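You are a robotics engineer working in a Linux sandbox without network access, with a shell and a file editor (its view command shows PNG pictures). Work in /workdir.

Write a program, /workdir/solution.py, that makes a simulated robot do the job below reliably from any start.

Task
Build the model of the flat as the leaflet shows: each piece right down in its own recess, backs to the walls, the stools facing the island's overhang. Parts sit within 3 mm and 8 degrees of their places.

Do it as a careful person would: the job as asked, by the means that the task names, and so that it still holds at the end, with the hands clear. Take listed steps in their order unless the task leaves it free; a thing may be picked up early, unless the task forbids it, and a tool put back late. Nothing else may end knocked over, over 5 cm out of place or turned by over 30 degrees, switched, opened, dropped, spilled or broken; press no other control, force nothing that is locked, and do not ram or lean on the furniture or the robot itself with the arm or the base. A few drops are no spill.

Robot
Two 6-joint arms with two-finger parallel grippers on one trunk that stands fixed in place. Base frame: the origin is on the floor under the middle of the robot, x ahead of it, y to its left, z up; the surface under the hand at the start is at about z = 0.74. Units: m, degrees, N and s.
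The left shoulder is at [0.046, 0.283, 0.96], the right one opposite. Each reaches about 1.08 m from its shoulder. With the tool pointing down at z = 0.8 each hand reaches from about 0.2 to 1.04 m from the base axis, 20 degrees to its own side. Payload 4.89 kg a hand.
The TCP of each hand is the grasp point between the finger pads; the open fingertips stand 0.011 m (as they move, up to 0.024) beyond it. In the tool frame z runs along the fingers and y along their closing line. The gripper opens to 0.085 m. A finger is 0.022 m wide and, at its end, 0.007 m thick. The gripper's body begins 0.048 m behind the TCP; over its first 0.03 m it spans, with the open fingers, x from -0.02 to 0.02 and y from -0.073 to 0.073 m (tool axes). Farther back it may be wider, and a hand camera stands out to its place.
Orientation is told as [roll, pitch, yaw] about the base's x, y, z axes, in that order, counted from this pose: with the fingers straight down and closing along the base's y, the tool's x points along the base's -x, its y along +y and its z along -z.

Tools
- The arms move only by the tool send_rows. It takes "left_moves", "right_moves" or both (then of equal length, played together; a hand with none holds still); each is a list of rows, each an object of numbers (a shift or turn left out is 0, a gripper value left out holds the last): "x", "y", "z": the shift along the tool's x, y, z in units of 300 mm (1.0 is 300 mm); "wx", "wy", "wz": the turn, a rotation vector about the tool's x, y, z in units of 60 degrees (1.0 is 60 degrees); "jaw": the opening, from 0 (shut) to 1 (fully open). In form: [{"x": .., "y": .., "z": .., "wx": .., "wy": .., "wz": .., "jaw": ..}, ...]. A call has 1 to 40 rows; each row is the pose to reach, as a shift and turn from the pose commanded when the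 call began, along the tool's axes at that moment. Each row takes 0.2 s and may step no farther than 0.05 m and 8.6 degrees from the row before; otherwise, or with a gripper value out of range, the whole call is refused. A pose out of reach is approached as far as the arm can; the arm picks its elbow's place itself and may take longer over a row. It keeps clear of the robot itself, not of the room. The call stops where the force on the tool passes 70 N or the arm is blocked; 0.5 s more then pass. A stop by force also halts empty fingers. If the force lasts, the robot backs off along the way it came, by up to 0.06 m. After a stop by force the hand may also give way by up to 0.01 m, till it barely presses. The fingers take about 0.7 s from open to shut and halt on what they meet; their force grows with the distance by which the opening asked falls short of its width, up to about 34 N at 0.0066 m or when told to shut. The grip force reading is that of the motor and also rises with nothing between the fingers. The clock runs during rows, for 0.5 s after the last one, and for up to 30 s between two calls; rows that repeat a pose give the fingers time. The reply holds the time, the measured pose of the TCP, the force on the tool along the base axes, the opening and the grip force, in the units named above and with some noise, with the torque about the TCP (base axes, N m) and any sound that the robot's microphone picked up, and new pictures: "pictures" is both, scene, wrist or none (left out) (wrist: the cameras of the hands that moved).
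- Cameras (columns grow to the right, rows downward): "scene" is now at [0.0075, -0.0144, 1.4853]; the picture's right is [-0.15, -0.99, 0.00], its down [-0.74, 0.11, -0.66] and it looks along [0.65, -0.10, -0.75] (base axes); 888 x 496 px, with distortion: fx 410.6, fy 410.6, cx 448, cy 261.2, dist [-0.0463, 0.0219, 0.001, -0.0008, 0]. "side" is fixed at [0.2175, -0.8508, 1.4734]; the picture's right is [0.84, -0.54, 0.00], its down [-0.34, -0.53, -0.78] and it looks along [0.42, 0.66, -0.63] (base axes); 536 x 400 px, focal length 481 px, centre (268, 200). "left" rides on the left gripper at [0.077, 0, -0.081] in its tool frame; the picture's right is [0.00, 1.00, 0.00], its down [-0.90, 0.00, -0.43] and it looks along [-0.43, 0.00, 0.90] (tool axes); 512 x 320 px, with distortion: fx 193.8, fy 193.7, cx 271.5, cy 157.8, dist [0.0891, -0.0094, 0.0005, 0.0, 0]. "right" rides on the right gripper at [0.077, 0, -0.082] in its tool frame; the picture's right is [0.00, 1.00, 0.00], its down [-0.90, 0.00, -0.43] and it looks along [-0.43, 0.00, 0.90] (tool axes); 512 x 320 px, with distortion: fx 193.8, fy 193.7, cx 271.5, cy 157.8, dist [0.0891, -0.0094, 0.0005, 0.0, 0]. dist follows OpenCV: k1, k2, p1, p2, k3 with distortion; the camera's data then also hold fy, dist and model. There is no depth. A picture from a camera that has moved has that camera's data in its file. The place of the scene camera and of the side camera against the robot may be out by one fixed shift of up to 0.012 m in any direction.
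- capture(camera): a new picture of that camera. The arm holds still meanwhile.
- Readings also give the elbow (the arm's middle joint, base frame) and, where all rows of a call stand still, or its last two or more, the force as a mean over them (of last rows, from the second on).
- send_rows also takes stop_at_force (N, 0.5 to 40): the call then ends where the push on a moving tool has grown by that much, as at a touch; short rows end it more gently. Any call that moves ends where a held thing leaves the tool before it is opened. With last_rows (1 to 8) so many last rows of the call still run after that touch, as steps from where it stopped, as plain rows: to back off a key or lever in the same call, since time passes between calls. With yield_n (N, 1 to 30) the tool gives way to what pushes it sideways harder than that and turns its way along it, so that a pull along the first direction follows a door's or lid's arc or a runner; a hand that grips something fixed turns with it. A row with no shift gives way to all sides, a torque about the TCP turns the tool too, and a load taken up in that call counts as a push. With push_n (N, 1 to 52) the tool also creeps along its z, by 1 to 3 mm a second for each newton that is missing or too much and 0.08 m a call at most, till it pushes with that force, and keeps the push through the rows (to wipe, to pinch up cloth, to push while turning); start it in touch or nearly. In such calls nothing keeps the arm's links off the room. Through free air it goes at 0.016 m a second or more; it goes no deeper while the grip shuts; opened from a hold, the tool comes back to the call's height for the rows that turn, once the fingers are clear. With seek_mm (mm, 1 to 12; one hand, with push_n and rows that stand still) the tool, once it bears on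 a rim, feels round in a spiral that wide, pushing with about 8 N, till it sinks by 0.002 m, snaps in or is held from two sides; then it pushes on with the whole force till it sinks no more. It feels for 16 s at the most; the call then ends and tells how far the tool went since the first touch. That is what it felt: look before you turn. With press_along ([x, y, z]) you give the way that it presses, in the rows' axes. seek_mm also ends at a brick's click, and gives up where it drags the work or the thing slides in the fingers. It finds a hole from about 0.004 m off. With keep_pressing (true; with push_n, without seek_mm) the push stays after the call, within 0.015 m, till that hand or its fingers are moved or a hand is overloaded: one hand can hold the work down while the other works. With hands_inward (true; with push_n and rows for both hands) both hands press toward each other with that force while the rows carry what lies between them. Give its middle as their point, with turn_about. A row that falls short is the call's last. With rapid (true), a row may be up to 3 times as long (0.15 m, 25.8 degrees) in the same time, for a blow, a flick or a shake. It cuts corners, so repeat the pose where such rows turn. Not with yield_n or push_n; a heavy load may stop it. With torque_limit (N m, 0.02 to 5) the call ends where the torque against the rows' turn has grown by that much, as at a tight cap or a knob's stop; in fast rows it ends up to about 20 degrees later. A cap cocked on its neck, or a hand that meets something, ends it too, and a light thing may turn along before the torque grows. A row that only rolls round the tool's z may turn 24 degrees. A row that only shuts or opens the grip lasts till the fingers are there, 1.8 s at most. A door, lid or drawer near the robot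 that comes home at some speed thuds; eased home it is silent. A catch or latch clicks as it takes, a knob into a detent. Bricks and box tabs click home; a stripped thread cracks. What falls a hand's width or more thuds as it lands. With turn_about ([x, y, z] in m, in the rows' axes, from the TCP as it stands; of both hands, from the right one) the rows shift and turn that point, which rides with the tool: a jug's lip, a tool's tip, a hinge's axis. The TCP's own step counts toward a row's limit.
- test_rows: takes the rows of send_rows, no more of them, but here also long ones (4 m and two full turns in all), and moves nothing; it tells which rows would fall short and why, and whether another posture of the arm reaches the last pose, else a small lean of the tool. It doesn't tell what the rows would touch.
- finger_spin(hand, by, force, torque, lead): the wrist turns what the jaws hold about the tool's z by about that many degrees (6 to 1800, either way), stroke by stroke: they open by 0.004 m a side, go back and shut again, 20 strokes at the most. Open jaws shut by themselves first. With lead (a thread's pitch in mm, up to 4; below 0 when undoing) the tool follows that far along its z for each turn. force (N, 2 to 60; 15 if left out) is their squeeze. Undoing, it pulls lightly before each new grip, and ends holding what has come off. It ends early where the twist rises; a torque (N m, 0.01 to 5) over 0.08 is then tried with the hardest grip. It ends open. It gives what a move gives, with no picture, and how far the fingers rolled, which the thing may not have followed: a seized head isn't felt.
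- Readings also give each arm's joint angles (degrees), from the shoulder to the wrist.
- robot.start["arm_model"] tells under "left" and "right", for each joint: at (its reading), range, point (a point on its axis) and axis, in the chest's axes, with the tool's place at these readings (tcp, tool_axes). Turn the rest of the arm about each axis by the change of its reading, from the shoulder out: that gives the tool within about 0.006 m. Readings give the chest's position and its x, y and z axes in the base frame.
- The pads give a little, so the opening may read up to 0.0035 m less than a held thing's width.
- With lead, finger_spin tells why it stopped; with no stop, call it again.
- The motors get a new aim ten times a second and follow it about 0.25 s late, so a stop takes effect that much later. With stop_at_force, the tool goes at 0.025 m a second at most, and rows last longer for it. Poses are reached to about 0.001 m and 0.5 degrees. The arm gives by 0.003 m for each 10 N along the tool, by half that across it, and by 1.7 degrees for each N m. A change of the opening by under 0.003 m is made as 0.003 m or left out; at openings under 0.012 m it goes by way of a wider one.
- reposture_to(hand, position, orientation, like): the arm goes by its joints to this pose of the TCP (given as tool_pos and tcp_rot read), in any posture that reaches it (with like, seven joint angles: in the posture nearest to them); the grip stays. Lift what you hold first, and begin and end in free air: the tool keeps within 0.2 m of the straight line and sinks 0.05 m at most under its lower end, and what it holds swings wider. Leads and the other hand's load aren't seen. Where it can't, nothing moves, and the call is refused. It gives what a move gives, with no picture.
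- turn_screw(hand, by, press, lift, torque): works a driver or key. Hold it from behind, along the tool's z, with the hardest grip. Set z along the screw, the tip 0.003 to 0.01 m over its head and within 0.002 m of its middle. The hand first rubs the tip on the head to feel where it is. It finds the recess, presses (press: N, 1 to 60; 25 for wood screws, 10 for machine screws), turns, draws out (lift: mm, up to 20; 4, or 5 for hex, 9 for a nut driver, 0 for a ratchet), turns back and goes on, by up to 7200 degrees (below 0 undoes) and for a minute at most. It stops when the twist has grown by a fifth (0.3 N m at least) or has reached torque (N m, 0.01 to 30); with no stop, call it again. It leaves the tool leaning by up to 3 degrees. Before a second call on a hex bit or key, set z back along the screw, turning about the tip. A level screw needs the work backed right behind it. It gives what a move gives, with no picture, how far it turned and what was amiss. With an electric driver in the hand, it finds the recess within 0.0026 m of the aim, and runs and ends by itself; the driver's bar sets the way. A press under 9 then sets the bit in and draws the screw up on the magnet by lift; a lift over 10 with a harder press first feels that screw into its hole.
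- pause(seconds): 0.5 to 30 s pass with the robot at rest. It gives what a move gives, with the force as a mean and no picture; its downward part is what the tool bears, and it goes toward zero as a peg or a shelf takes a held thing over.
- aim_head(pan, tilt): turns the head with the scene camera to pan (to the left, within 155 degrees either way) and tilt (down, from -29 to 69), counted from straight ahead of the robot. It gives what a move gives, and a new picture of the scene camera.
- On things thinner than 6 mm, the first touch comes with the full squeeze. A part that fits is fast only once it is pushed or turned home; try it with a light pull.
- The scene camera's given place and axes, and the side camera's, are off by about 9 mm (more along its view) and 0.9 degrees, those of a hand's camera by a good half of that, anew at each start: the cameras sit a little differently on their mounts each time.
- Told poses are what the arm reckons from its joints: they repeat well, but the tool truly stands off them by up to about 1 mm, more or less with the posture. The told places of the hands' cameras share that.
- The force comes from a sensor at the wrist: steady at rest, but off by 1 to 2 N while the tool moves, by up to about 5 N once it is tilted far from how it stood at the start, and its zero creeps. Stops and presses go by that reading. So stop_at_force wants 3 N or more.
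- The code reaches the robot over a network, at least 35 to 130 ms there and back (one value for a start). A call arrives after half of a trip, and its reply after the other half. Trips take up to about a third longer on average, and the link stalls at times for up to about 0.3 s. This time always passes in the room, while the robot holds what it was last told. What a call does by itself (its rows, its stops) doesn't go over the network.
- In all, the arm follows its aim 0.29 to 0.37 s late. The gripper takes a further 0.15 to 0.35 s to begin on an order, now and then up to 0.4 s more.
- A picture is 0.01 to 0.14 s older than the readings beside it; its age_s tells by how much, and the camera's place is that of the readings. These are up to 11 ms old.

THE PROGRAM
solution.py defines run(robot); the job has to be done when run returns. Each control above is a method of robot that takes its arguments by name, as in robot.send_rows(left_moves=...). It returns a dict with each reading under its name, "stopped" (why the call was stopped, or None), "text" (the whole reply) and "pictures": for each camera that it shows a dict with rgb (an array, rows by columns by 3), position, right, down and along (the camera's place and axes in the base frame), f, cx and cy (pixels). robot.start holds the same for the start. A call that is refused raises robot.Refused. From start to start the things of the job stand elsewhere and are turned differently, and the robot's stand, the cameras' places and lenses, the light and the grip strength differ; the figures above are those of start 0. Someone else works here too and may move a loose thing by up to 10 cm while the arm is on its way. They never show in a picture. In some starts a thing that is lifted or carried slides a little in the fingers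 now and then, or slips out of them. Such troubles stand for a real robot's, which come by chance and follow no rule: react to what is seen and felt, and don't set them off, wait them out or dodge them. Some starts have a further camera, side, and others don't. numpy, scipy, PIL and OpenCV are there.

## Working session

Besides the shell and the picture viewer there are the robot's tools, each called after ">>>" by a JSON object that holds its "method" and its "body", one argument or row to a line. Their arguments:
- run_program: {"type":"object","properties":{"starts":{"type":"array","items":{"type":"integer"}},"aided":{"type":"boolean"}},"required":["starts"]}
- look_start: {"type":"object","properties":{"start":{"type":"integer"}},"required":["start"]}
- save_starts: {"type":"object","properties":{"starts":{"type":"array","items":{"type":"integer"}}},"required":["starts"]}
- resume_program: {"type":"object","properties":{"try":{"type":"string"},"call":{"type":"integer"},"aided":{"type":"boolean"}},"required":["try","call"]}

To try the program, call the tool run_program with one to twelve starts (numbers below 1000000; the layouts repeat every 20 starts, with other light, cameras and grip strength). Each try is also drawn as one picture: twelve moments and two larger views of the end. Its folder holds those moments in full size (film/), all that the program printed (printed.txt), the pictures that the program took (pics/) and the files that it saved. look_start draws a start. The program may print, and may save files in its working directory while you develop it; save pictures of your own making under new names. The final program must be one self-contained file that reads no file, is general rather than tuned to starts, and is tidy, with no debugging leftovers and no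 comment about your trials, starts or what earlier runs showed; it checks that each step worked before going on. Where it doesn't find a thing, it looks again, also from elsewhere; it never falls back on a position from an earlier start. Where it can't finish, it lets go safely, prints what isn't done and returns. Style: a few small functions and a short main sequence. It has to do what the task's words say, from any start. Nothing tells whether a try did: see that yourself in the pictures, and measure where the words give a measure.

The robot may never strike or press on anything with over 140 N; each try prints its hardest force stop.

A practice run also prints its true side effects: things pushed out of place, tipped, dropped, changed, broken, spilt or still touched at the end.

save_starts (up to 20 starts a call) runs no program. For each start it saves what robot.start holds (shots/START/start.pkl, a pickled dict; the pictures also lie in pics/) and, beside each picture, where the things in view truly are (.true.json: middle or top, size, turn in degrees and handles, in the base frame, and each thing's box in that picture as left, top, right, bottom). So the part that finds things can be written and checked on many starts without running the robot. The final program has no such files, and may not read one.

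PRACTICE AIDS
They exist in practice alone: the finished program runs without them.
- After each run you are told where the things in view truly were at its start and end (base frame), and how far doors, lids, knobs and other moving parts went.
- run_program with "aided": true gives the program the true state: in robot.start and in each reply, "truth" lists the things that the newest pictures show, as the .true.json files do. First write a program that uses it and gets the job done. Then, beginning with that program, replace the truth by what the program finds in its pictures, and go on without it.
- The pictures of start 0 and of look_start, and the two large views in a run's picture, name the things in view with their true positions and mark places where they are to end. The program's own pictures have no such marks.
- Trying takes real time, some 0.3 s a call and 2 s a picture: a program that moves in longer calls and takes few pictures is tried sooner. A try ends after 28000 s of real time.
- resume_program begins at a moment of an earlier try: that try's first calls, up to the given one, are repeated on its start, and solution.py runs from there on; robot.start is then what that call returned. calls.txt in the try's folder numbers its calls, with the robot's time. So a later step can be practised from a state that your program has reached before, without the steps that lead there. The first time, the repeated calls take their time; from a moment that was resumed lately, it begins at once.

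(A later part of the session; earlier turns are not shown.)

```bash
cd /workdir; python dev/endcheck.py <<'EOF'
127 531 -146 751 -91;543 -333 775 179;464 -271 786 89;570 -244 782 -1;592 -209 776 -1;548 -208 776 -1;602 -86 775 -90;470 -49 772 89;519 -74 766 -91;517 -24 768 180;534 60 794 179;528 -352 794 -1;619 -37 794 -91;617 -223 794 -91;615 -309 794 -91;447 -24 794 -91
128 609 -247 751 -90;622 -434 775 180;541 -372 786 90;648 -345 782 0;670 -309 776 0;626 -309 776 0;680 -188 775 -90;547 -151 772 90;596 -175 766 -1;594 -125 768 0;610 -40 794 180;607 -453 794 0;696 -137 794 -91;694 -322 794 90;693 -409 794 -90;524 -125 794 -90
129 549 -154 751 -88;570 -340 775 -178;488 -282 786 92;593 -250 782 2;613 -213 776 2;569 -215 776 2;618 -92 775 -88;484 -60 772 92;533 -82 766 -178;529 -32 768 92;542 52 794 2;556 -360 794 2;631 -39 794 -88;638 -226 794 -88;641 -312 794 -88;460 -36 794 -88
130 666 -158 751 -93;669 -346 775 177;592 -280 786 87;701 -258 782 -3;724 -223 776 -3;680 -221 776 -3;739 -103 775 -93;609 -59 772 87;657 -86 766 87;658 -35 768 177;678 47 794 -3;654 -364 794 -3;759 -52 794 -94;747 -239 794 -93;742 -326 794 86;587 -32 794 -93
131 622 -292 751 -91;635 -479 775 179;555 -417 786 89;662 -390 782 -1;683 -355 776 -1;639 -354 776 -1;693 -232 775 -90;561 -195 772 89;610 -220 766 -91;608 -170 768 -91;625 -86 794 179;620 -498 794 179;710 -182 794 -91;708 -367 794 89;707 -454 794 90;538 -170 794 -91
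132 565 -159 751 -89;584 -346 775 -179;503 -287 786 91;608 -256 782 1;628 -220 776 2;584 -221 776 1;634 -97 775 -88;500 -65 772 91;550 -88 766 -179;546 -37 768 91;560 46 794 -179;570 -366 794 1;649 -46 794 91;653 -232 794 -88;655 -319 794 -88;476 -41 794 -89
133 563 -89 751 -90;579 -276 775 -180;498 -216 786 90;604 -186 782 0;581 -150 776 1;625 -151 776 0;633 -28 775 -90;500 6 772 90;548 -17 766 90;546 33 768 -177;561 117 794 0;564 -295 794 1;649 23 794 -90;650 -164 794 -90;650 -251 794 90;476 31 794 -90
134 572 -146 751 -91;584 -333 775 180;504 -270 786 89;611 -244 782 -1;633 -209 776 -1;589 -207 776 -1;643 -87 775 -90;511 -49 772 89;559 -73 766 -1;558 -23 768 88;574 60 794 179;569 -352 794 0;659 -35 794 89;657 -222 794 -91;656 -308 794 -91;487 -24 794 -91
135 662 -199 751 -86;689 -385 775 -176;604 -328 786 94;709 -294 782 4;728 -257 776 4;684 -259 776 4;729 -134 775 -86;594 -106 772 94;644 -128 766 94;639 -78 768 -86;650 7 794 -177;675 -405 794 -176;741 -83 794 -87;753 -268 794 94;759 -355 794 93;569 -84 794 -86
EOF
python dev/ends.py view/e029.png <<'EOF'
029_start127 531 -146 -91
029_start128 609 -247 -90
029_start129 549 -154 -88
029_start130 666 -158 -93
029_start131 622 -292 -91
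029_start132 565 -159 -89
029_start133 563 -89 -90
029_start134 572 -146 -91
029_start135 662 -199 -86
EOF
```

```text
127 worst xy 1.3 mm (blue) z 0 mm yaw 1 deg
128 worst xy 1.3 mm (balcony) z 0 mm yaw 1 deg
129 worst xy 1.2 mm (tv) z 0 mm yaw 0 deg
130 worst xy 1.1 mm (sofa) z 0 mm yaw 1 deg
131 worst xy 1.3 mm (large) z 0 mm yaw 1 deg
132 worst xy 1.1 mm (window) z 0 mm yaw 1 deg
133 worst xy 1.0 mm (island) z 0 mm yaw 3 deg
134 worst xy 1.3 mm (fridge) z 0 mm yaw 1 deg
135 worst xy 1.2 mm (tv) z 0 mm yaw 1 deg
```

View /workdir/view/e029.png

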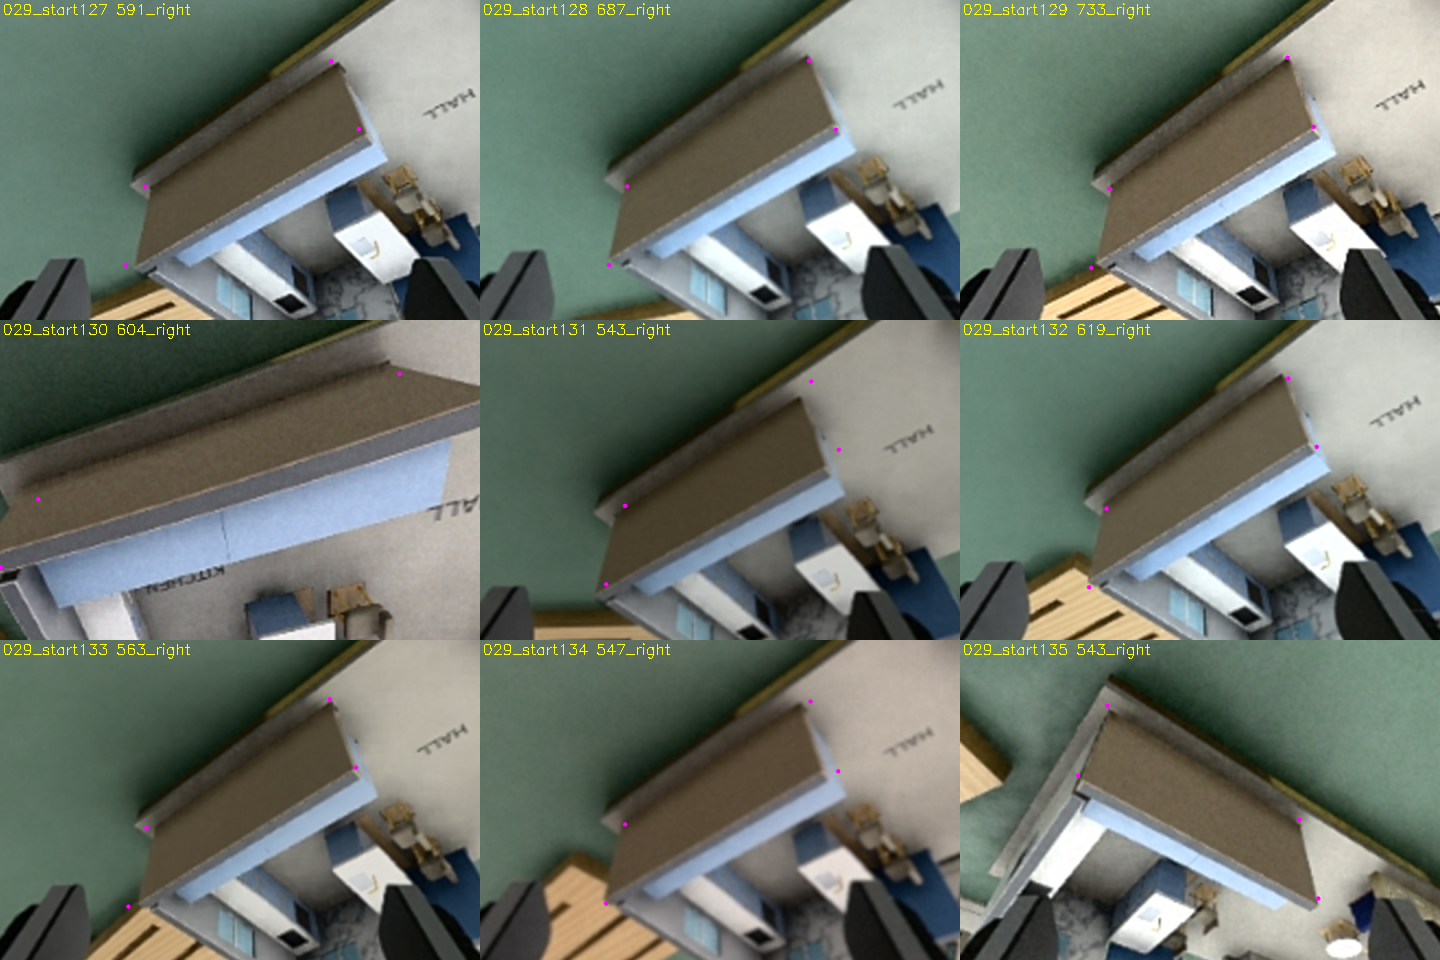

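View /workdir/runs/029_start128/film.png

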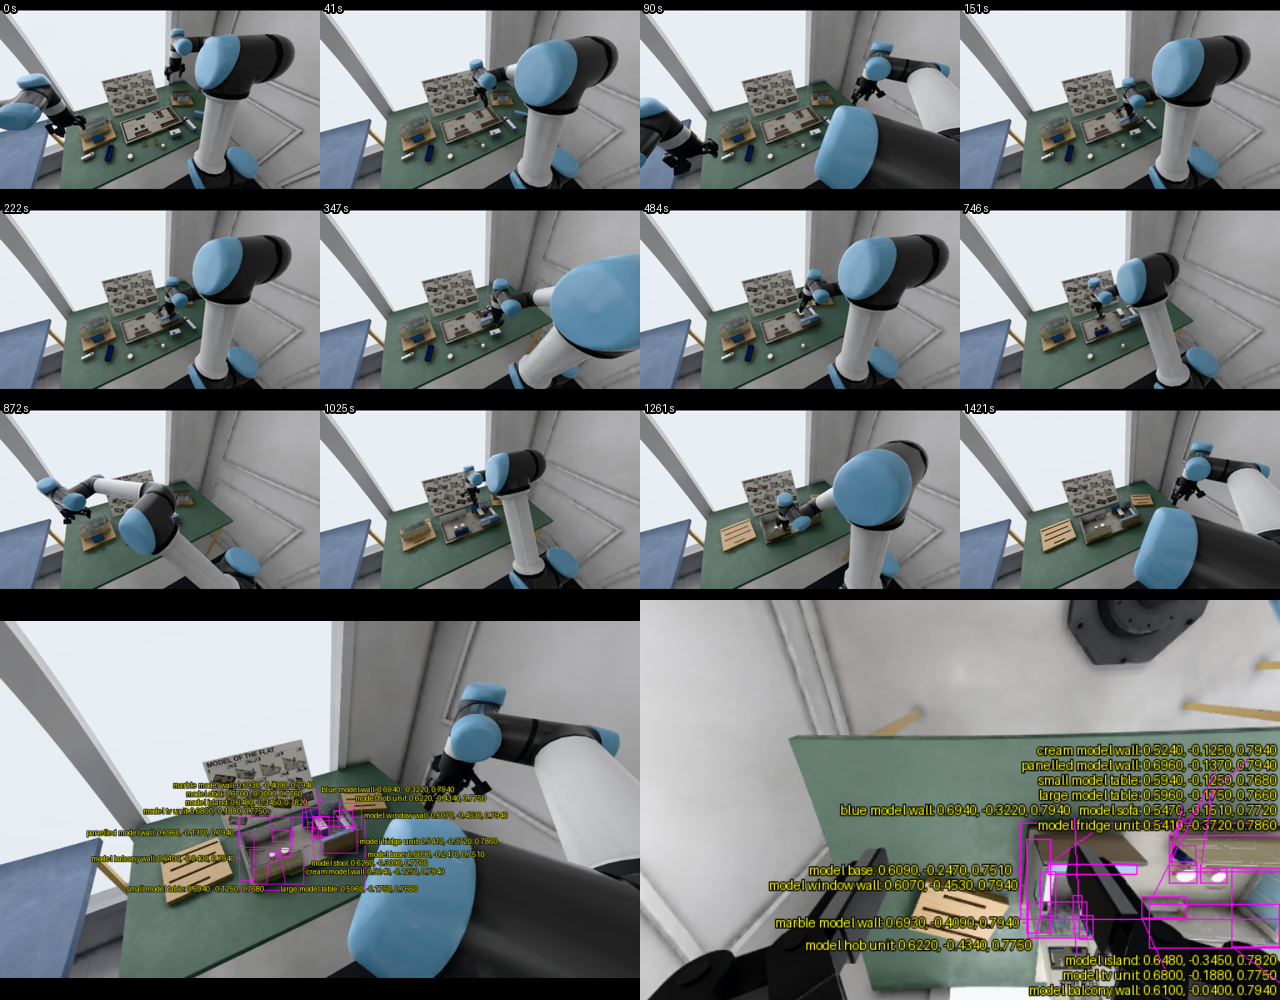

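>>> {"method": "run_program", "body": {
  "starts": [136,137,138,139,140,141,142,143,144],
  "aided": false
}}

```text
start 136: the program ran to its end; ended at 3420 s after 1458 calls; force stops 0; side effects: none; picture: runs/030_start136/film.png
truly, at the start (base frame, m): model base middle [0.551, -0.093, 0.751], turned -93.0 degrees; model hob unit middle [0.349, -0.447, 0.761], turned 63.0 degrees; model fridge unit middle [0.709, -0.389, 0.772], turned -141.0 degrees; model island middle [0.301, -0.112, 0.768], turned -48.0 degrees; model stool middle [0.387, -0.069, 0.762], turned 62.0 degrees; model stool middle [0.391, 0.048, 0.762], turned -140.0 degrees; model tv unit middle [0.362, 0.312, 0.761], turned 172.0 degrees; model sofa middle [0.402, 0.416, 0.758], turned -88.0 degrees; large model table middle [0.343, 0.238, 0.752], turned -156.0 degrees; small model table middle [0.406, 0.207, 0.754], turned -61.0 degrees; model balcony wall middle [0.574, 0.284, 0.792], turned -96.0 degrees; model window wall middle [0.539, -0.465, 0.792], turned -89.0 degrees; panelled model wall middle [0.624, 0.279, 0.792], turned -96.0 degrees; blue model wall middle [0.474, 0.295, 0.792], turned -96.0 degrees; marble model wall middle [0.489, -0.465, 0.792], turned -89.0 degrees; cream model wall middle [0.524, 0.289, 0.792], turned -96.0 degrees
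truly, at the end (base frame, m): model base middle [0.551, -0.093, 0.751], turned -93.0 degrees; model hob unit middle [0.555, -0.28, 0.775], turned 176.0 degrees; model fridge unit middle [0.478, -0.215, 0.786], turned 87.0 degrees; model island middle [0.586, -0.192, 0.782], turned -3.0 degrees; model stool middle [0.609, -0.158, 0.776], turned -3.0 degrees; model stool middle [0.565, -0.155, 0.776], turned -3.0 degrees; model tv unit middle [0.625, -0.037, 0.775], turned -93.0 degrees; model sofa middle [0.494, 0.007, 0.772], turned 87.0 degrees; large model table middle [0.541, -0.02, 0.766], turned 177.0 degrees; small model table middle [0.542, 0.03, 0.768], turned 175.0 degrees; model balcony wall middle [0.562, 0.113, 0.794], turned 177.0 degrees; model window wall middle [0.539, -0.299, 0.794], turned -3.0 degrees; panelled model wall middle [0.643, 0.014, 0.794], turned 87.0 degrees; blue model wall middle [0.633, -0.173, 0.794], turned -93.0 degrees; marble model wall middle [0.628, -0.26, 0.794], turned 87.0 degrees; cream model wall middle [0.471, 0.032, 0.794], turned -93.0 degrees
Setback with the sofa: it slipped out of the fingers.
Setback with the marble wall: it slipped out of the fingers.
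Setback with the window wall: it does not go into its recess.
Setback with the brown wall: it slipped out of the fingers.
Setback with the brown wall: it slipped out of the fingers.
Setback with the brown wall: it is not to be found.
Setback with the brown wall: it is not to be found.
Setback with the cream wall: it slipped out of the fingers.
Setback with the cream wall: the fingers did not shut on it.
Setback with the cream wall: it slipped out of the fingers.
Not in place: brown wall

start 137: the program ran to its end; ended at 2233 s after 980 calls; force stops 0; side effects: none; picture: runs/030_start137/film.png
truly, at the start (base frame, m): model base middle [0.695, -0.09, 0.751], turned -89.0 degrees; model hob unit middle [0.456, -0.478, 0.761], turned 91.0 degrees; model fridge unit middle [0.502, -0.231, 0.772], turned 137.0 degrees; model island middle [0.479, -0.123, 0.768], turned -8.0 degrees; model stool middle [0.437, -0.061, 0.762], turned 81.0 degrees; model stool middle [0.541, 0.082, 0.762], turned -8.0 degrees; model tv unit middle [0.524, 0.322, 0.761], turned -96.0 degrees; model sofa middle [0.532, 0.18, 0.758], turned 126.0 degrees; large model table middle [0.496, 0.033, 0.752], turned 11.0 degrees; small model table middle [0.447, 0.299, 0.754], turned -177.0 degrees; model balcony wall middle [0.762, 0.272, 0.792], turned -103.0 degrees; model window wall middle [0.601, -0.448, 0.792], turned -68.0 degrees; panelled model wall middle [0.811, 0.261, 0.792], turned -103.0 degrees; blue model wall middle [0.665, 0.293, 0.792], turned -103.0 degrees; marble model wall middle [0.555, -0.467, 0.792], turned -68.0 degrees; cream model wall middle [0.714, 0.282, 0.792], turned -103.0 degrees
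truly, at the end (base frame, m): model base middle [0.694, -0.09, 0.751], turned -89.0 degrees; model hob unit middle [0.712, -0.277, 0.775], turned -179.0 degrees; model fridge unit middle [0.631, -0.217, 0.786], turned 91.0 degrees; model island middle [0.737, -0.187, 0.782], turned 1.0 degrees; model stool middle [0.757, -0.151, 0.776], turned 1.0 degrees; model stool middle [0.713, -0.151, 0.776], turned 1.0 degrees; model tv unit middle [0.764, -0.029, 0.775], turned -89.0 degrees; model sofa middle [0.63, 0.004, 0.772], turned 91.0 degrees; large model table middle [0.679, -0.019, 0.766], turned 92.0 degrees; small model table middle [0.676, 0.031, 0.768], turned -177.0 degrees; model balcony wall middle [0.69, 0.116, 0.794], turned -179.0 degrees; model window wall middle [0.698, -0.296, 0.794], turned 1.0 degrees; panelled model wall middle [0.778, 0.023, 0.794], turned 91.0 degrees; blue model wall middle [0.782, -0.164, 0.794], turned -89.0 degrees; marble model wall middle [0.784, -0.251, 0.794], turned 91.0 degrees; cream model wall middle [0.606, 0.03, 0.794], turned 91.0 degrees
Setback with the window wall: it slipped out of the fingers.
Setback with the window wall: the right arm was stopped: stopped in row 17 (right hand): the force on the tool changed by as much as was asked; the commanded pose now lies on the row's line, as far along as the tool got.
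Setback with the window wall: the fingers did not shut on it.
Setback with the window wall: the fingers did not shut on it.
Setback with the window wall: the fingers did not shut on it.
All pieces sit in their recesses.

start 138: the program ran to its end; ended at 1266 s after 580 calls; force stops 0; side effects: none; picture: runs/030_start138/film.png
truly, at the start (base frame, m): model base middle [0.618, -0.141, 0.751], turned -91.0 degrees; model hob unit middle [0.445, -0.468, 0.761], turned -176.0 degrees; model fridge unit middle [0.498, -0.615, 0.772], turned -95.0 degrees; model island middle [0.414, -0.163, 0.768], turned 12.0 degrees; model stool middle [0.481, -0.146, 0.762], turned -56.0 degrees; model stool middle [0.435, 0.009, 0.762], turned 70.0 degrees; model tv unit middle [0.444, 0.065, 0.761], turned -17.0 degrees; model sofa middle [0.503, 0.141, 0.758], turned -10.0 degrees; large model table middle [0.496, 0.364, 0.752], turned -43.0 degrees; small model table middle [0.465, -0.22, 0.754], turned -57.0 degrees; model balcony wall middle [0.708, 0.206, 0.792], turned -91.0 degrees; model window wall middle [0.749, -0.498, 0.792], turned -121.0 degrees; panelled model wall middle [0.758, 0.205, 0.792], turned -91.0 degrees; blue model wall middle [0.608, 0.207, 0.792], turned -91.0 degrees; marble model wall middle [0.706, -0.472, 0.792], turned -121.0 degrees; cream model wall middle [0.658, 0.206, 0.792], turned -91.0 degrees
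truly, at the end (base frame, m): model base middle [0.618, -0.141, 0.751], turned -91.0 degrees; model hob unit middle [0.63, -0.328, 0.775], turned 179.0 degrees; model fridge unit middle [0.549, -0.266, 0.786], turned 89.0 degrees; model island middle [0.657, -0.239, 0.782], turned -1.0 degrees; model stool middle [0.678, -0.204, 0.776], turned -1.0 degrees; model stool middle [0.634, -0.203, 0.776], turned -1.0 degrees; model tv unit middle [0.689, -0.082, 0.775], turned -91.0 degrees; model sofa middle [0.556, -0.045, 0.772], turned 89.0 degrees; large model table middle [0.605, -0.069, 0.766], turned 179.0 degrees; small model table middle [0.604, -0.019, 0.768], turned -1.0 degrees; model balcony wall middle [0.62, 0.065, 0.794], turned 179.0 degrees; model window wall middle [0.615, -0.347, 0.794], turned 179.0 degrees; panelled model wall middle [0.705, -0.031, 0.794], turned -91.0 degrees; blue model wall middle [0.703, -0.218, 0.794], turned -91.0 degrees; marble model wall middle [0.701, -0.304, 0.794], turned 90.0 degrees; cream model wall middle [0.533, -0.02, 0.794], turned -91.0 degrees
Setback with the island: it is no longer where it was.
All pieces sit in their recesses.

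start 139: the program ran to its end; ended at 1820 s after 794 calls; force stops 0; side effects: none; picture: runs/030_start139/film.png
truly, at the start (base frame, m): model base middle [0.56, -0.145, 0.751], turned -87.0 degrees; model hob unit middle [0.345, -0.552, 0.761], turned -81.0 degrees; model fridge unit middle [0.355, -0.388, 0.772], turned -97.0 degrees; model island middle [0.38, -0.242, 0.768], turned -37.0 degrees; model stool middle [0.341, -0.064, 0.762], turned 145.0 degrees; model stool middle [0.349, 0.059, 0.762], turned 46.0 degrees; model tv unit middle [0.354, 0.249, 0.761], turned 140.0 degrees; model sofa middle [0.469, 0.15, 0.758], turned 14.0 degrees; large model table middle [0.397, -0.039, 0.752], turned 4.0 degrees; small model table middle [0.329, -0.152, 0.754], turned -97.0 degrees; model balcony wall middle [0.684, 0.23, 0.792], turned -92.0 degrees; model window wall middle [0.684, -0.513, 0.792], turned -81.0 degrees; panelled model wall middle [0.734, 0.228, 0.792], turned -92.0 degrees; blue model wall middle [0.584, 0.234, 0.792], turned -92.0 degrees; marble model wall middle [0.634, -0.521, 0.792], turned -81.0 degrees; cream model wall middle [0.634, 0.232, 0.792], turned -92.0 degrees
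truly, at the end (base frame, m): model base middle [0.561, -0.115, 0.751], turned -88.0 degrees; model hob unit middle [0.583, -0.301, 0.775], turned -178.0 degrees; model fridge unit middle [0.5, -0.243, 0.786], turned 92.0 degrees; model island middle [0.605, -0.211, 0.782], turned 2.0 degrees; model stool middle [0.581, -0.176, 0.776], turned 2.0 degrees; model stool middle [0.625, -0.174, 0.776], turned 2.0 degrees; model tv unit middle [0.629, -0.052, 0.775], turned -88.0 degrees; model sofa middle [0.495, -0.022, 0.772], turned 92.0 degrees; large model table middle [0.545, -0.043, 0.766], turned -88.0 degrees; small model table middle [0.541, 0.007, 0.768], turned -90.0 degrees; model balcony wall middle [0.553, 0.091, 0.794], turned -178.0 degrees; model window wall middle [0.569, -0.321, 0.794], turned 2.0 degrees; panelled model wall middle [0.643, 0.0, 0.794], turned -88.0 degrees; blue model wall middle [0.65, -0.186, 0.794], turned -87.0 degrees; marble model wall middle [0.653, -0.273, 0.794], turned -88.0 degrees; cream model wall middle [0.471, 0.002, 0.794], turned -88.0 degrees
Setback with the hob unit: the right arm was stopped: stopped in row 6 (right hand): the force on the tool changed by as much as was asked; the commanded pose now lies on the row's line, as far along as the tool got.
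Setback with the hob unit: it slipped out of the fingers.
Setback with the window wall: it slipped out of the fingers.
All pieces sit in their recesses.

start 140: the program ran to its end; ended at 1390 s after 652 calls; force stops 0; side effects: none; picture: runs/030_start140/film.png
truly, at the start (base frame, m): model base middle [0.665, -0.151, 0.751], turned -87.0 degrees; model hob unit middle [0.433, -0.194, 0.761], turned -102.0 degrees; model fridge unit middle [0.503, -0.416, 0.772], turned 103.0 degrees; model island middle [0.502, -0.19, 0.768], turned -89.0 degrees; model stool middle [0.494, -0.108, 0.762], turned 66.0 degrees; model stool middle [0.435, 0.032, 0.762], turned 142.0 degrees; model tv unit middle [0.467, 0.14, 0.761], turned -79.0 degrees; model sofa middle [0.533, 0.196, 0.758], turned 79.0 degrees; large model table middle [0.437, -0.053, 0.752], turned 134.0 degrees; small model table middle [0.518, -0.034, 0.754], turned -132.0 degrees; model balcony wall middle [0.749, 0.221, 0.792], turned -108.0 degrees; model window wall middle [0.752, -0.534, 0.792], turned -67.0 degrees; panelled model wall middle [0.797, 0.205, 0.792], turned -108.0 degrees; blue model wall middle [0.654, 0.252, 0.792], turned -108.0 degrees; marble model wall middle [0.706, -0.553, 0.792], turned -67.0 degrees; cream model wall middle [0.702, 0.236, 0.792], turned -108.0 degrees
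truly, at the end (base frame, m): model base middle [0.665, -0.151, 0.751], turned -88.0 degrees; model hob unit middle [0.687, -0.338, 0.775], turned -178.0 degrees; model fridge unit middle [0.604, -0.279, 0.786], turned 92.0 degrees; model island middle [0.709, -0.247, 0.782], turned 2.0 degrees; model stool middle [0.685, -0.212, 0.776], turned 3.0 degrees; model stool middle [0.729, -0.21, 0.776], turned 2.0 degrees; model tv unit middle [0.732, -0.089, 0.775], turned -87.0 degrees; model sofa middle [0.598, -0.058, 0.772], turned 92.0 degrees; large model table middle [0.648, -0.08, 0.766], turned -178.0 degrees; small model table middle [0.643, -0.03, 0.768], turned -87.0 degrees; model balcony wall middle [0.655, 0.055, 0.794], turned -178.0 degrees; model window wall middle [0.673, -0.357, 0.794], turned 2.0 degrees; panelled model wall middle [0.745, -0.036, 0.794], turned 93.0 degrees; blue model wall middle [0.754, -0.223, 0.794], turned -88.0 degrees; marble model wall middle [0.757, -0.309, 0.794], turned -88.0 degrees; cream model wall middle [0.573, -0.034, 0.794], turned -88.0 degrees
Setback with the island: it slipped out of the fingers.
Setback with the tv unit: it slipped out of the fingers.
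All pieces sit in their recesses.

start 141: the program ran to its end; ended at 1211 s after 555 calls; force stops 0; side effects: none; picture: runs/030_start141/film.png
truly, at the start (base frame, m): model base middle [0.68, -0.103, 0.751], turned -91.0 degrees; model hob unit middle [0.583, -0.419, 0.761], turned 163.0 degrees; model fridge unit middle [0.606, -0.55, 0.772], turned -40.0 degrees; model island middle [0.455, -0.199, 0.768], turned -83.0 degrees; model stool middle [0.442, -0.102, 0.762], turned 54.0 degrees; model stool middle [0.429, 0.077, 0.762], turned 160.0 degrees; model tv unit middle [0.515, 0.349, 0.761], turned 140.0 degrees; model sofa middle [0.483, 0.038, 0.758], turned -92.0 degrees; large model table middle [0.828, 0.221, 0.752], turned -164.0 degrees; small model table middle [0.524, -0.126, 0.754], turned 2.0 degrees; model balcony wall middle [0.69, 0.255, 0.792], turned -90.0 degrees; model window wall middle [0.808, -0.464, 0.792], turned -83.0 degrees; panelled model wall middle [0.74, 0.255, 0.792], turned -90.0 degrees; blue model wall middle [0.59, 0.255, 0.792], turned -90.0 degrees; marble model wall middle [0.758, -0.47, 0.792], turned -83.0 degrees; cream model wall middle [0.64, 0.255, 0.792], turned -90.0 degrees
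truly, at the end (base frame, m): model base middle [0.68, -0.103, 0.751], turned -91.0 degrees; model hob unit middle [0.692, -0.29, 0.775], turned 179.0 degrees; model fridge unit middle [0.612, -0.228, 0.786], turned 89.0 degrees; model island middle [0.719, -0.201, 0.782], turned -1.0 degrees; model stool middle [0.741, -0.166, 0.776], turned -1.0 degrees; model stool middle [0.697, -0.165, 0.776], turned -1.0 degrees; model tv unit middle [0.751, -0.044, 0.775], turned -90.0 degrees; model sofa middle [0.619, -0.006, 0.772], turned 89.0 degrees; large model table middle [0.667, -0.03, 0.766], turned 89.0 degrees; small model table middle [0.666, 0.019, 0.768], turned -90.0 degrees; model balcony wall middle [0.683, 0.103, 0.794], turned -1.0 degrees; model window wall middle [0.677, -0.31, 0.794], turned -1.0 degrees; panelled model wall middle [0.767, 0.007, 0.794], turned -91.0 degrees; blue model wall middle [0.765, -0.18, 0.794], turned -91.0 degrees; marble model wall middle [0.764, -0.267, 0.794], turned 89.0 degrees; cream model wall middle [0.595, 0.019, 0.794], turned -91.0 degrees
All pieces sit in their recesses.

start 142: the program ran to its end; ended at 1171 s after 555 calls; force stops 0; side effects: none; picture: runs/030_start142/film.png
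truly, at the start (base frame, m): model base middle [0.644, -0.149, 0.751], turned -86.0 degrees; model hob unit middle [0.422, -0.343, 0.761], turned 125.0 degrees; model fridge unit middle [0.479, -0.512, 0.772], turned -1.0 degrees; model island middle [0.431, -0.21, 0.768], turned -165.0 degrees; model stool middle [0.492, -0.121, 0.762], turned 4.0 degrees; model stool middle [0.443, -0.045, 0.762], turned -113.0 degrees; model tv unit middle [0.478, 0.295, 0.761], turned 171.0 degrees; model sofa middle [0.399, 0.075, 0.758], turned -36.0 degrees; large model table middle [0.489, 0.181, 0.752], turned 47.0 degrees; small model table middle [0.412, -0.15, 0.754], turned 129.0 degrees; model balcony wall middle [0.705, 0.252, 0.792], turned -67.0 degrees; model window wall middle [0.704, -0.514, 0.792], turned -68.0 degrees; panelled model wall middle [0.751, 0.271, 0.792], turned -67.0 degrees; blue model wall middle [0.613, 0.213, 0.792], turned -67.0 degrees; marble model wall middle [0.658, -0.533, 0.792], turned -68.0 degrees; cream model wall middle [0.659, 0.233, 0.792], turned -67.0 degrees
truly, at the end (base frame, m): model base middle [0.643, -0.148, 0.751], turned -86.0 degrees; model hob unit middle [0.669, -0.335, 0.775], turned -176.0 degrees; model fridge unit middle [0.585, -0.279, 0.786], turned 94.0 degrees; model island middle [0.69, -0.243, 0.782], turned 4.0 degrees; model stool middle [0.665, -0.209, 0.776], turned 4.0 degrees; model stool middle [0.709, -0.206, 0.776], turned 4.0 degrees; model tv unit middle [0.709, -0.085, 0.775], turned -87.0 degrees; model sofa middle [0.575, -0.057, 0.772], turned 94.0 degrees; large model table middle [0.625, -0.078, 0.766], turned 92.0 degrees; small model table middle [0.62, -0.028, 0.768], turned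 -177.0 degrees; model balcony wall middle [0.63, 0.057, 0.794], turned 4.0 degrees; model window wall middle [0.656, -0.354, 0.794], turned 4.0 degrees; panelled model wall middle [0.723, -0.032, 0.794], turned -86.0 degrees; blue model wall middle [0.734, -0.218, 0.794], turned -87.0 degrees; marble model wall middle [0.739, -0.304, 0.794], turned -86.0 degrees; cream model wall middle [0.55, -0.034, 0.794], turned -86.0 degrees
All pieces sit in their recesses.

start 143: the program ran to its end; ended at 1180 s after 554 calls; force stops 0; side effects: none; picture: runs/030_start143/film.png
truly, at the start (base frame, m): model base middle [0.645, -0.306, 0.751], turned -91.0 degrees; model hob unit middle [0.555, -0.646, 0.761], turned -45.0 degrees; model fridge unit middle [0.517, -0.743, 0.772], turned 2.0 degrees; model island middle [0.501, -0.292, 0.768], turned -94.0 degrees; model stool middle [0.476, -0.156, 0.762], turned 86.0 degrees; model stool middle [0.441, -0.266, 0.762], turned 175.0 degrees; model tv unit middle [0.511, 0.112, 0.761], turned 1.0 degrees; model sofa middle [0.466, -0.021, 0.758], turned -112.0 degrees; large model table middle [0.544, 0.052, 0.752], turned 58.0 degrees; small model table middle [0.435, -0.112, 0.754], turned -30.0 degrees; model balcony wall middle [0.752, 0.078, 0.792], turned -123.0 degrees; model window wall middle [0.722, -0.667, 0.792], turned -91.0 degrees; panelled model wall middle [0.794, 0.051, 0.792], turned -123.0 degrees; blue model wall middle [0.667, 0.132, 0.792], turned -123.0 degrees; marble model wall middle [0.672, -0.666, 0.792], turned -91.0 degrees; cream model wall middle [0.709, 0.105, 0.792], turned -123.0 degrees
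truly, at the end (base frame, m): model base middle [0.645, -0.307, 0.751], turned -91.0 degrees; model hob unit middle [0.657, -0.494, 0.775], turned 179.0 degrees; model fridge unit middle [0.577, -0.432, 0.786], turned 89.0 degrees; model island middle [0.684, -0.405, 0.782], turned -1.0 degrees; model stool middle [0.705, -0.37, 0.776], turned -1.0 degrees; model stool middle [0.662, -0.37, 0.776], turned -1.0 degrees; model tv unit middle [0.716, -0.248, 0.775], turned -91.0 degrees; model sofa middle [0.584, -0.209, 0.772], turned 89.0 degrees; large model table middle [0.633, -0.235, 0.766], turned 89.0 degrees; small model table middle [0.631, -0.185, 0.768], turned 1.0 degrees; model balcony wall middle [0.648, -0.101, 0.794], turned 179.0 degrees; model window wall middle [0.641, -0.513, 0.794], turned -1.0 degrees; panelled model wall middle [0.733, -0.198, 0.794], turned -91.0 degrees; blue model wall middle [0.73, -0.383, 0.794], turned 89.0 degrees; marble model wall middle [0.728, -0.47, 0.794], turned -91.0 degrees; cream model wall middle [0.561, -0.185, 0.794], turned -91.0 degrees
All pieces sit in their recesses.

start 144: the program ran to its end; ended at 1177 s after 548 calls; force stops 0; side effects: none; picture: runs/030_start144/film.png
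truly, at the start (base frame, m): model base middle [0.679, -0.244, 0.751], turned -89.0 degrees; model hob unit middle [0.462, -0.363, 0.761], turned -177.0 degrees; model fridge unit middle [0.502, -0.6, 0.772], turned -34.0 degrees; model island middle [0.477, -0.275, 0.768], turned -79.0 degrees; model stool middle [0.467, -0.155, 0.762], turned -114.0 degrees; model stool middle [0.489, -0.2, 0.762], turned 144.0 degrees; model tv unit middle [0.468, 0.044, 0.761], turned -84.0 degrees; model sofa middle [0.485, 0.222, 0.758], turned -82.0 degrees; large model table middle [0.523, -0.13, 0.752], turned -167.0 degrees; small model table middle [0.418, -0.054, 0.754], turned 107.0 degrees; model balcony wall middle [0.682, 0.141, 0.792], turned -77.0 degrees; model window wall middle [0.7, -0.636, 0.792], turned -90.0 degrees; panelled model wall middle [0.73, 0.152, 0.792], turned -77.0 degrees; blue model wall middle [0.584, 0.119, 0.792], turned -77.0 degrees; marble model wall middle [0.65, -0.636, 0.792], turned -90.0 degrees; cream model wall middle [0.633, 0.13, 0.792], turned -77.0 degrees
truly, at the end (base frame, m): model base middle [0.678, -0.244, 0.751], turned -89.0 degrees; model hob unit middle [0.695, -0.432, 0.775], turned -179.0 degrees; model fridge unit middle [0.614, -0.372, 0.786], turned 91.0 degrees; model island middle [0.72, -0.342, 0.782], turned 1.0 degrees; model stool middle [0.696, -0.306, 0.776], turned 1.0 degrees; model stool middle [0.74, -0.305, 0.776], turned 1.0 degrees; model tv unit middle [0.748, -0.184, 0.775], turned -89.0 degrees; model sofa middle [0.615, -0.149, 0.772], turned 91.0 degrees; large model table middle [0.664, -0.173, 0.766], turned -89.0 degrees; small model table middle [0.661, -0.123, 0.768], turned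 -177.0 degrees; model balcony wall middle [0.676, -0.038, 0.794], turned -179.0 degrees; model window wall middle [0.68, -0.451, 0.794], turned 1.0 degrees; panelled model wall middle [0.763, -0.133, 0.794], turned -89.0 degrees; blue model wall middle [0.765, -0.318, 0.794], turned 91.0 degrees; marble model wall middle [0.766, -0.405, 0.794], turned -89.0 degrees; cream model wall middle [0.591, -0.125, 0.794], turned -89.0 degrees
All pieces sit in their recesses.
```

```bash
cd /workdir; python dev/endcheck.py <<'EOF'
136 551 -93 751 -93;555 -280 775 176;478 -215 786 87;586 -192 782 -3;609 -158 776 -3;565 -155 776 -3;625 -37 775 -93;494 7 772 87;541 -20 766 177;542 30 768 175;562 113 794 177;539 -299 794 -3;643 14 794 87;633 -173 794 -93;628 -260 794 87;471 32 794 -93
137 694 -90 751 -89;712 -277 775 -179;631 -217 786 91;737 -187 782 1;757 -151 776 1;713 -151 776 1;764 -29 775 -89;630 4 772 91;679 -19 766 92;676 31 768 -177;690 116 794 -179;698 -296 794 1;778 23 794 91;782 -164 794 -89;784 -251 794 91;606 30 794 91
138 618 -141 751 -91;630 -328 775 179;549 -266 786 89;657 -239 782 -1;678 -204 776 -1;634 -203 776 -1;689 -82 775 -91;556 -45 772 89;605 -69 766 179;604 -19 768 -1;620 65 794 179;615 -347 794 179;705 -31 794 -91;703 -218 794 -91;701 -304 794 90;533 -20 794 -91
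139 561 -115 751 -88;583 -301 775 -178;500 -243 786 92;605 -211 782 2;581 -176 776 2;625 -174 776 2;629 -52 775 -88;495 -22 772 92;545 -43 766 -88;541 7 768 -90;553 91 794 -178;569 -321 794 2;643 0 794 -88;650 -186 794 -87;653 -273 794 -88;471 2 794 -88
140 665 -151 751 -88;687 -338 775 -178;604 -279 786 92;709 -247 782 2;685 -212 776 3;729 -210 776 2;732 -89 775 -87;598 -58 772 92;648 -80 766 -178;643 -30 768 -87;655 55 794 -178;673 -357 794 2;745 -36 794 93;754 -223 794 -88;757 -309 794 -88;573 -34 794 -88
141 680 -103 751 -91;692 -290 775 179;612 -228 786 89;719 -201 782 -1;741 -166 776 -1;697 -165 776 -1;751 -44 775 -90;619 -6 772 89;667 -30 766 89;666 19 768 -90;683 103 794 -1;677 -310 794 -1;767 7 794 -91;765 -180 794 -91;764 -267 794 89;595 19 794 -91
142 643 -148 751 -86;669 -335 775 -176;585 -279 786 94;690 -243 782 4;665 -209 776 4;709 -206 776 4;709 -85 775 -87;575 -57 772 94;625 -78 766 92;620 -28 768 -177;630 57 794 4;656 -354 794 4;723 -32 794 -86;734 -218 794 -87;739 -304 794 -86;550 -34 794 -86
143 645 -307 751 -91;657 -494 775 179;577 -432 786 89;684 -405 782 -1;705 -370 776 -1;662 -370 776 -1;716 -248 775 -91;584 -209 772 89;633 -235 766 89;631 -185 768 1;648 -101 794 179;641 -513 794 -1;733 -198 794 -91;730 -383 794 89;728 -470 794 -91;561 -185 794 -91
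144 678 -244 751 -89;695 -432 775 -179;614 -372 786 91;720 -342 782 1;696 -306 776 1;740 -305 776 1;748 -184 775 -89;615 -149 772 91;664 -173 766 -89;661 -123 768 -177;676 -38 794 -179;680 -451 794 1;763 -133 794 -89;765 -318 794 91;766 -405 794 -89;591 -125 794 -89
EOF
wc -l src/*.py; cat dev/sheet.py; cat dev/pick.py; ls runs/030_start136/pics | wc -l; head -5 runs/030_start136/calls.txt
```

```text
136 worst xy 1.2 mm (island) z 0 mm yaw 2 deg
137 worst xy 1.2 mm (tv) z 0 mm yaw 2 deg
138 worst xy 1.6 mm (sofa) z 0 mm yaw 1 deg
139 worst xy 1.0 mm (small) z 0 mm yaw 2 deg
140 worst xy 1.4 mm (balcony) z 0 mm yaw 1 deg
141 worst xy 1.0 mm (window) z 0 mm yaw 1 deg
142 worst xy 1.5 mm (hob) z 0 mm yaw 2 deg
143 worst xy 1.2 mm (sofa) z 0 mm yaw 2 deg
144 worst xy 1.5 mm (fridge) z 0 mm yaw 2 deg
  185 src/a_geometry.py
  108 src/b_kit.py
  167 src/c_a_vision.py
  286 src/c_z_search.py
  190 src/d_arm.py
  636 src/e_job.py
   20 src/f_main.py
   55 src/y_spy.py
    1 src/z_dev.py
   11 src/z_doubt.py
   15 src/z_drop.py
   22 src/z_probe.py
   17 src/z_redo.py
 1713 total
import sys, glob, os, cv2, numpy as np
run, a, b, out = sys.argv[1], int(sys.argv[2]), int(sys.argv[3]), sys.argv[4]
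cols = int(sys.argv[5]) if len(sys.argv) > 5 else 6
fs = [f for f in sorted(glob.glob(f'/workdir/runs/{run}/pics/*.png'), key=lambda f: int(os.path.basename(f).split('_')[0])) if a <= int(os.path.basename(f).split('_')[0]) <= b]
w = 1536 // cols; h = w * 5 // 8; ims = []
for f in fs:
    im = cv2.resize(cv2.imread(f), (w, h), interpolation=cv2.INTER_AREA); cv2.putText(im, os.path.basename(f)[:-4], (2, 12), 0, 0.45, (0, 255, 255), 1); ims.append(im)
ims += [np.zeros((h, w, 3), np.uint8)] * (-len(ims) % cols)
cv2.imwrite(out, np.vstack([np.hstack(ims[i:i + cols]) for i in range(0, len(ims), cols)])); print(len(fs))
import sys, glob, os, cv2, numpy as np
run, out, ims = sys.argv[1], sys.argv[2], []
for k in sys.argv[3:]:
    f = glob.glob(f'/workdir/runs/{run}/pics/{int(k):03d}_*.png')[0]; im = cv2.imread(f); cv2.putText(im, os.path.basename(f)[:-4], (2, 12), 0, 0.45, (0, 255, 255), 1); ims.append(im)
ims += [np.zeros_like(ims[0])] * (-len(ims) % 3)
cv2.imwrite(out, np.vstack([np.hstack(ims[i:i + 3]) for i in range(0, len(ims), 3)]))
1090
1 1.4 s send_rows
2 3.6 s send_rows
3 4.8 s send_rows
4 6.6 s send_rows
5 7.7 s aim_head
```

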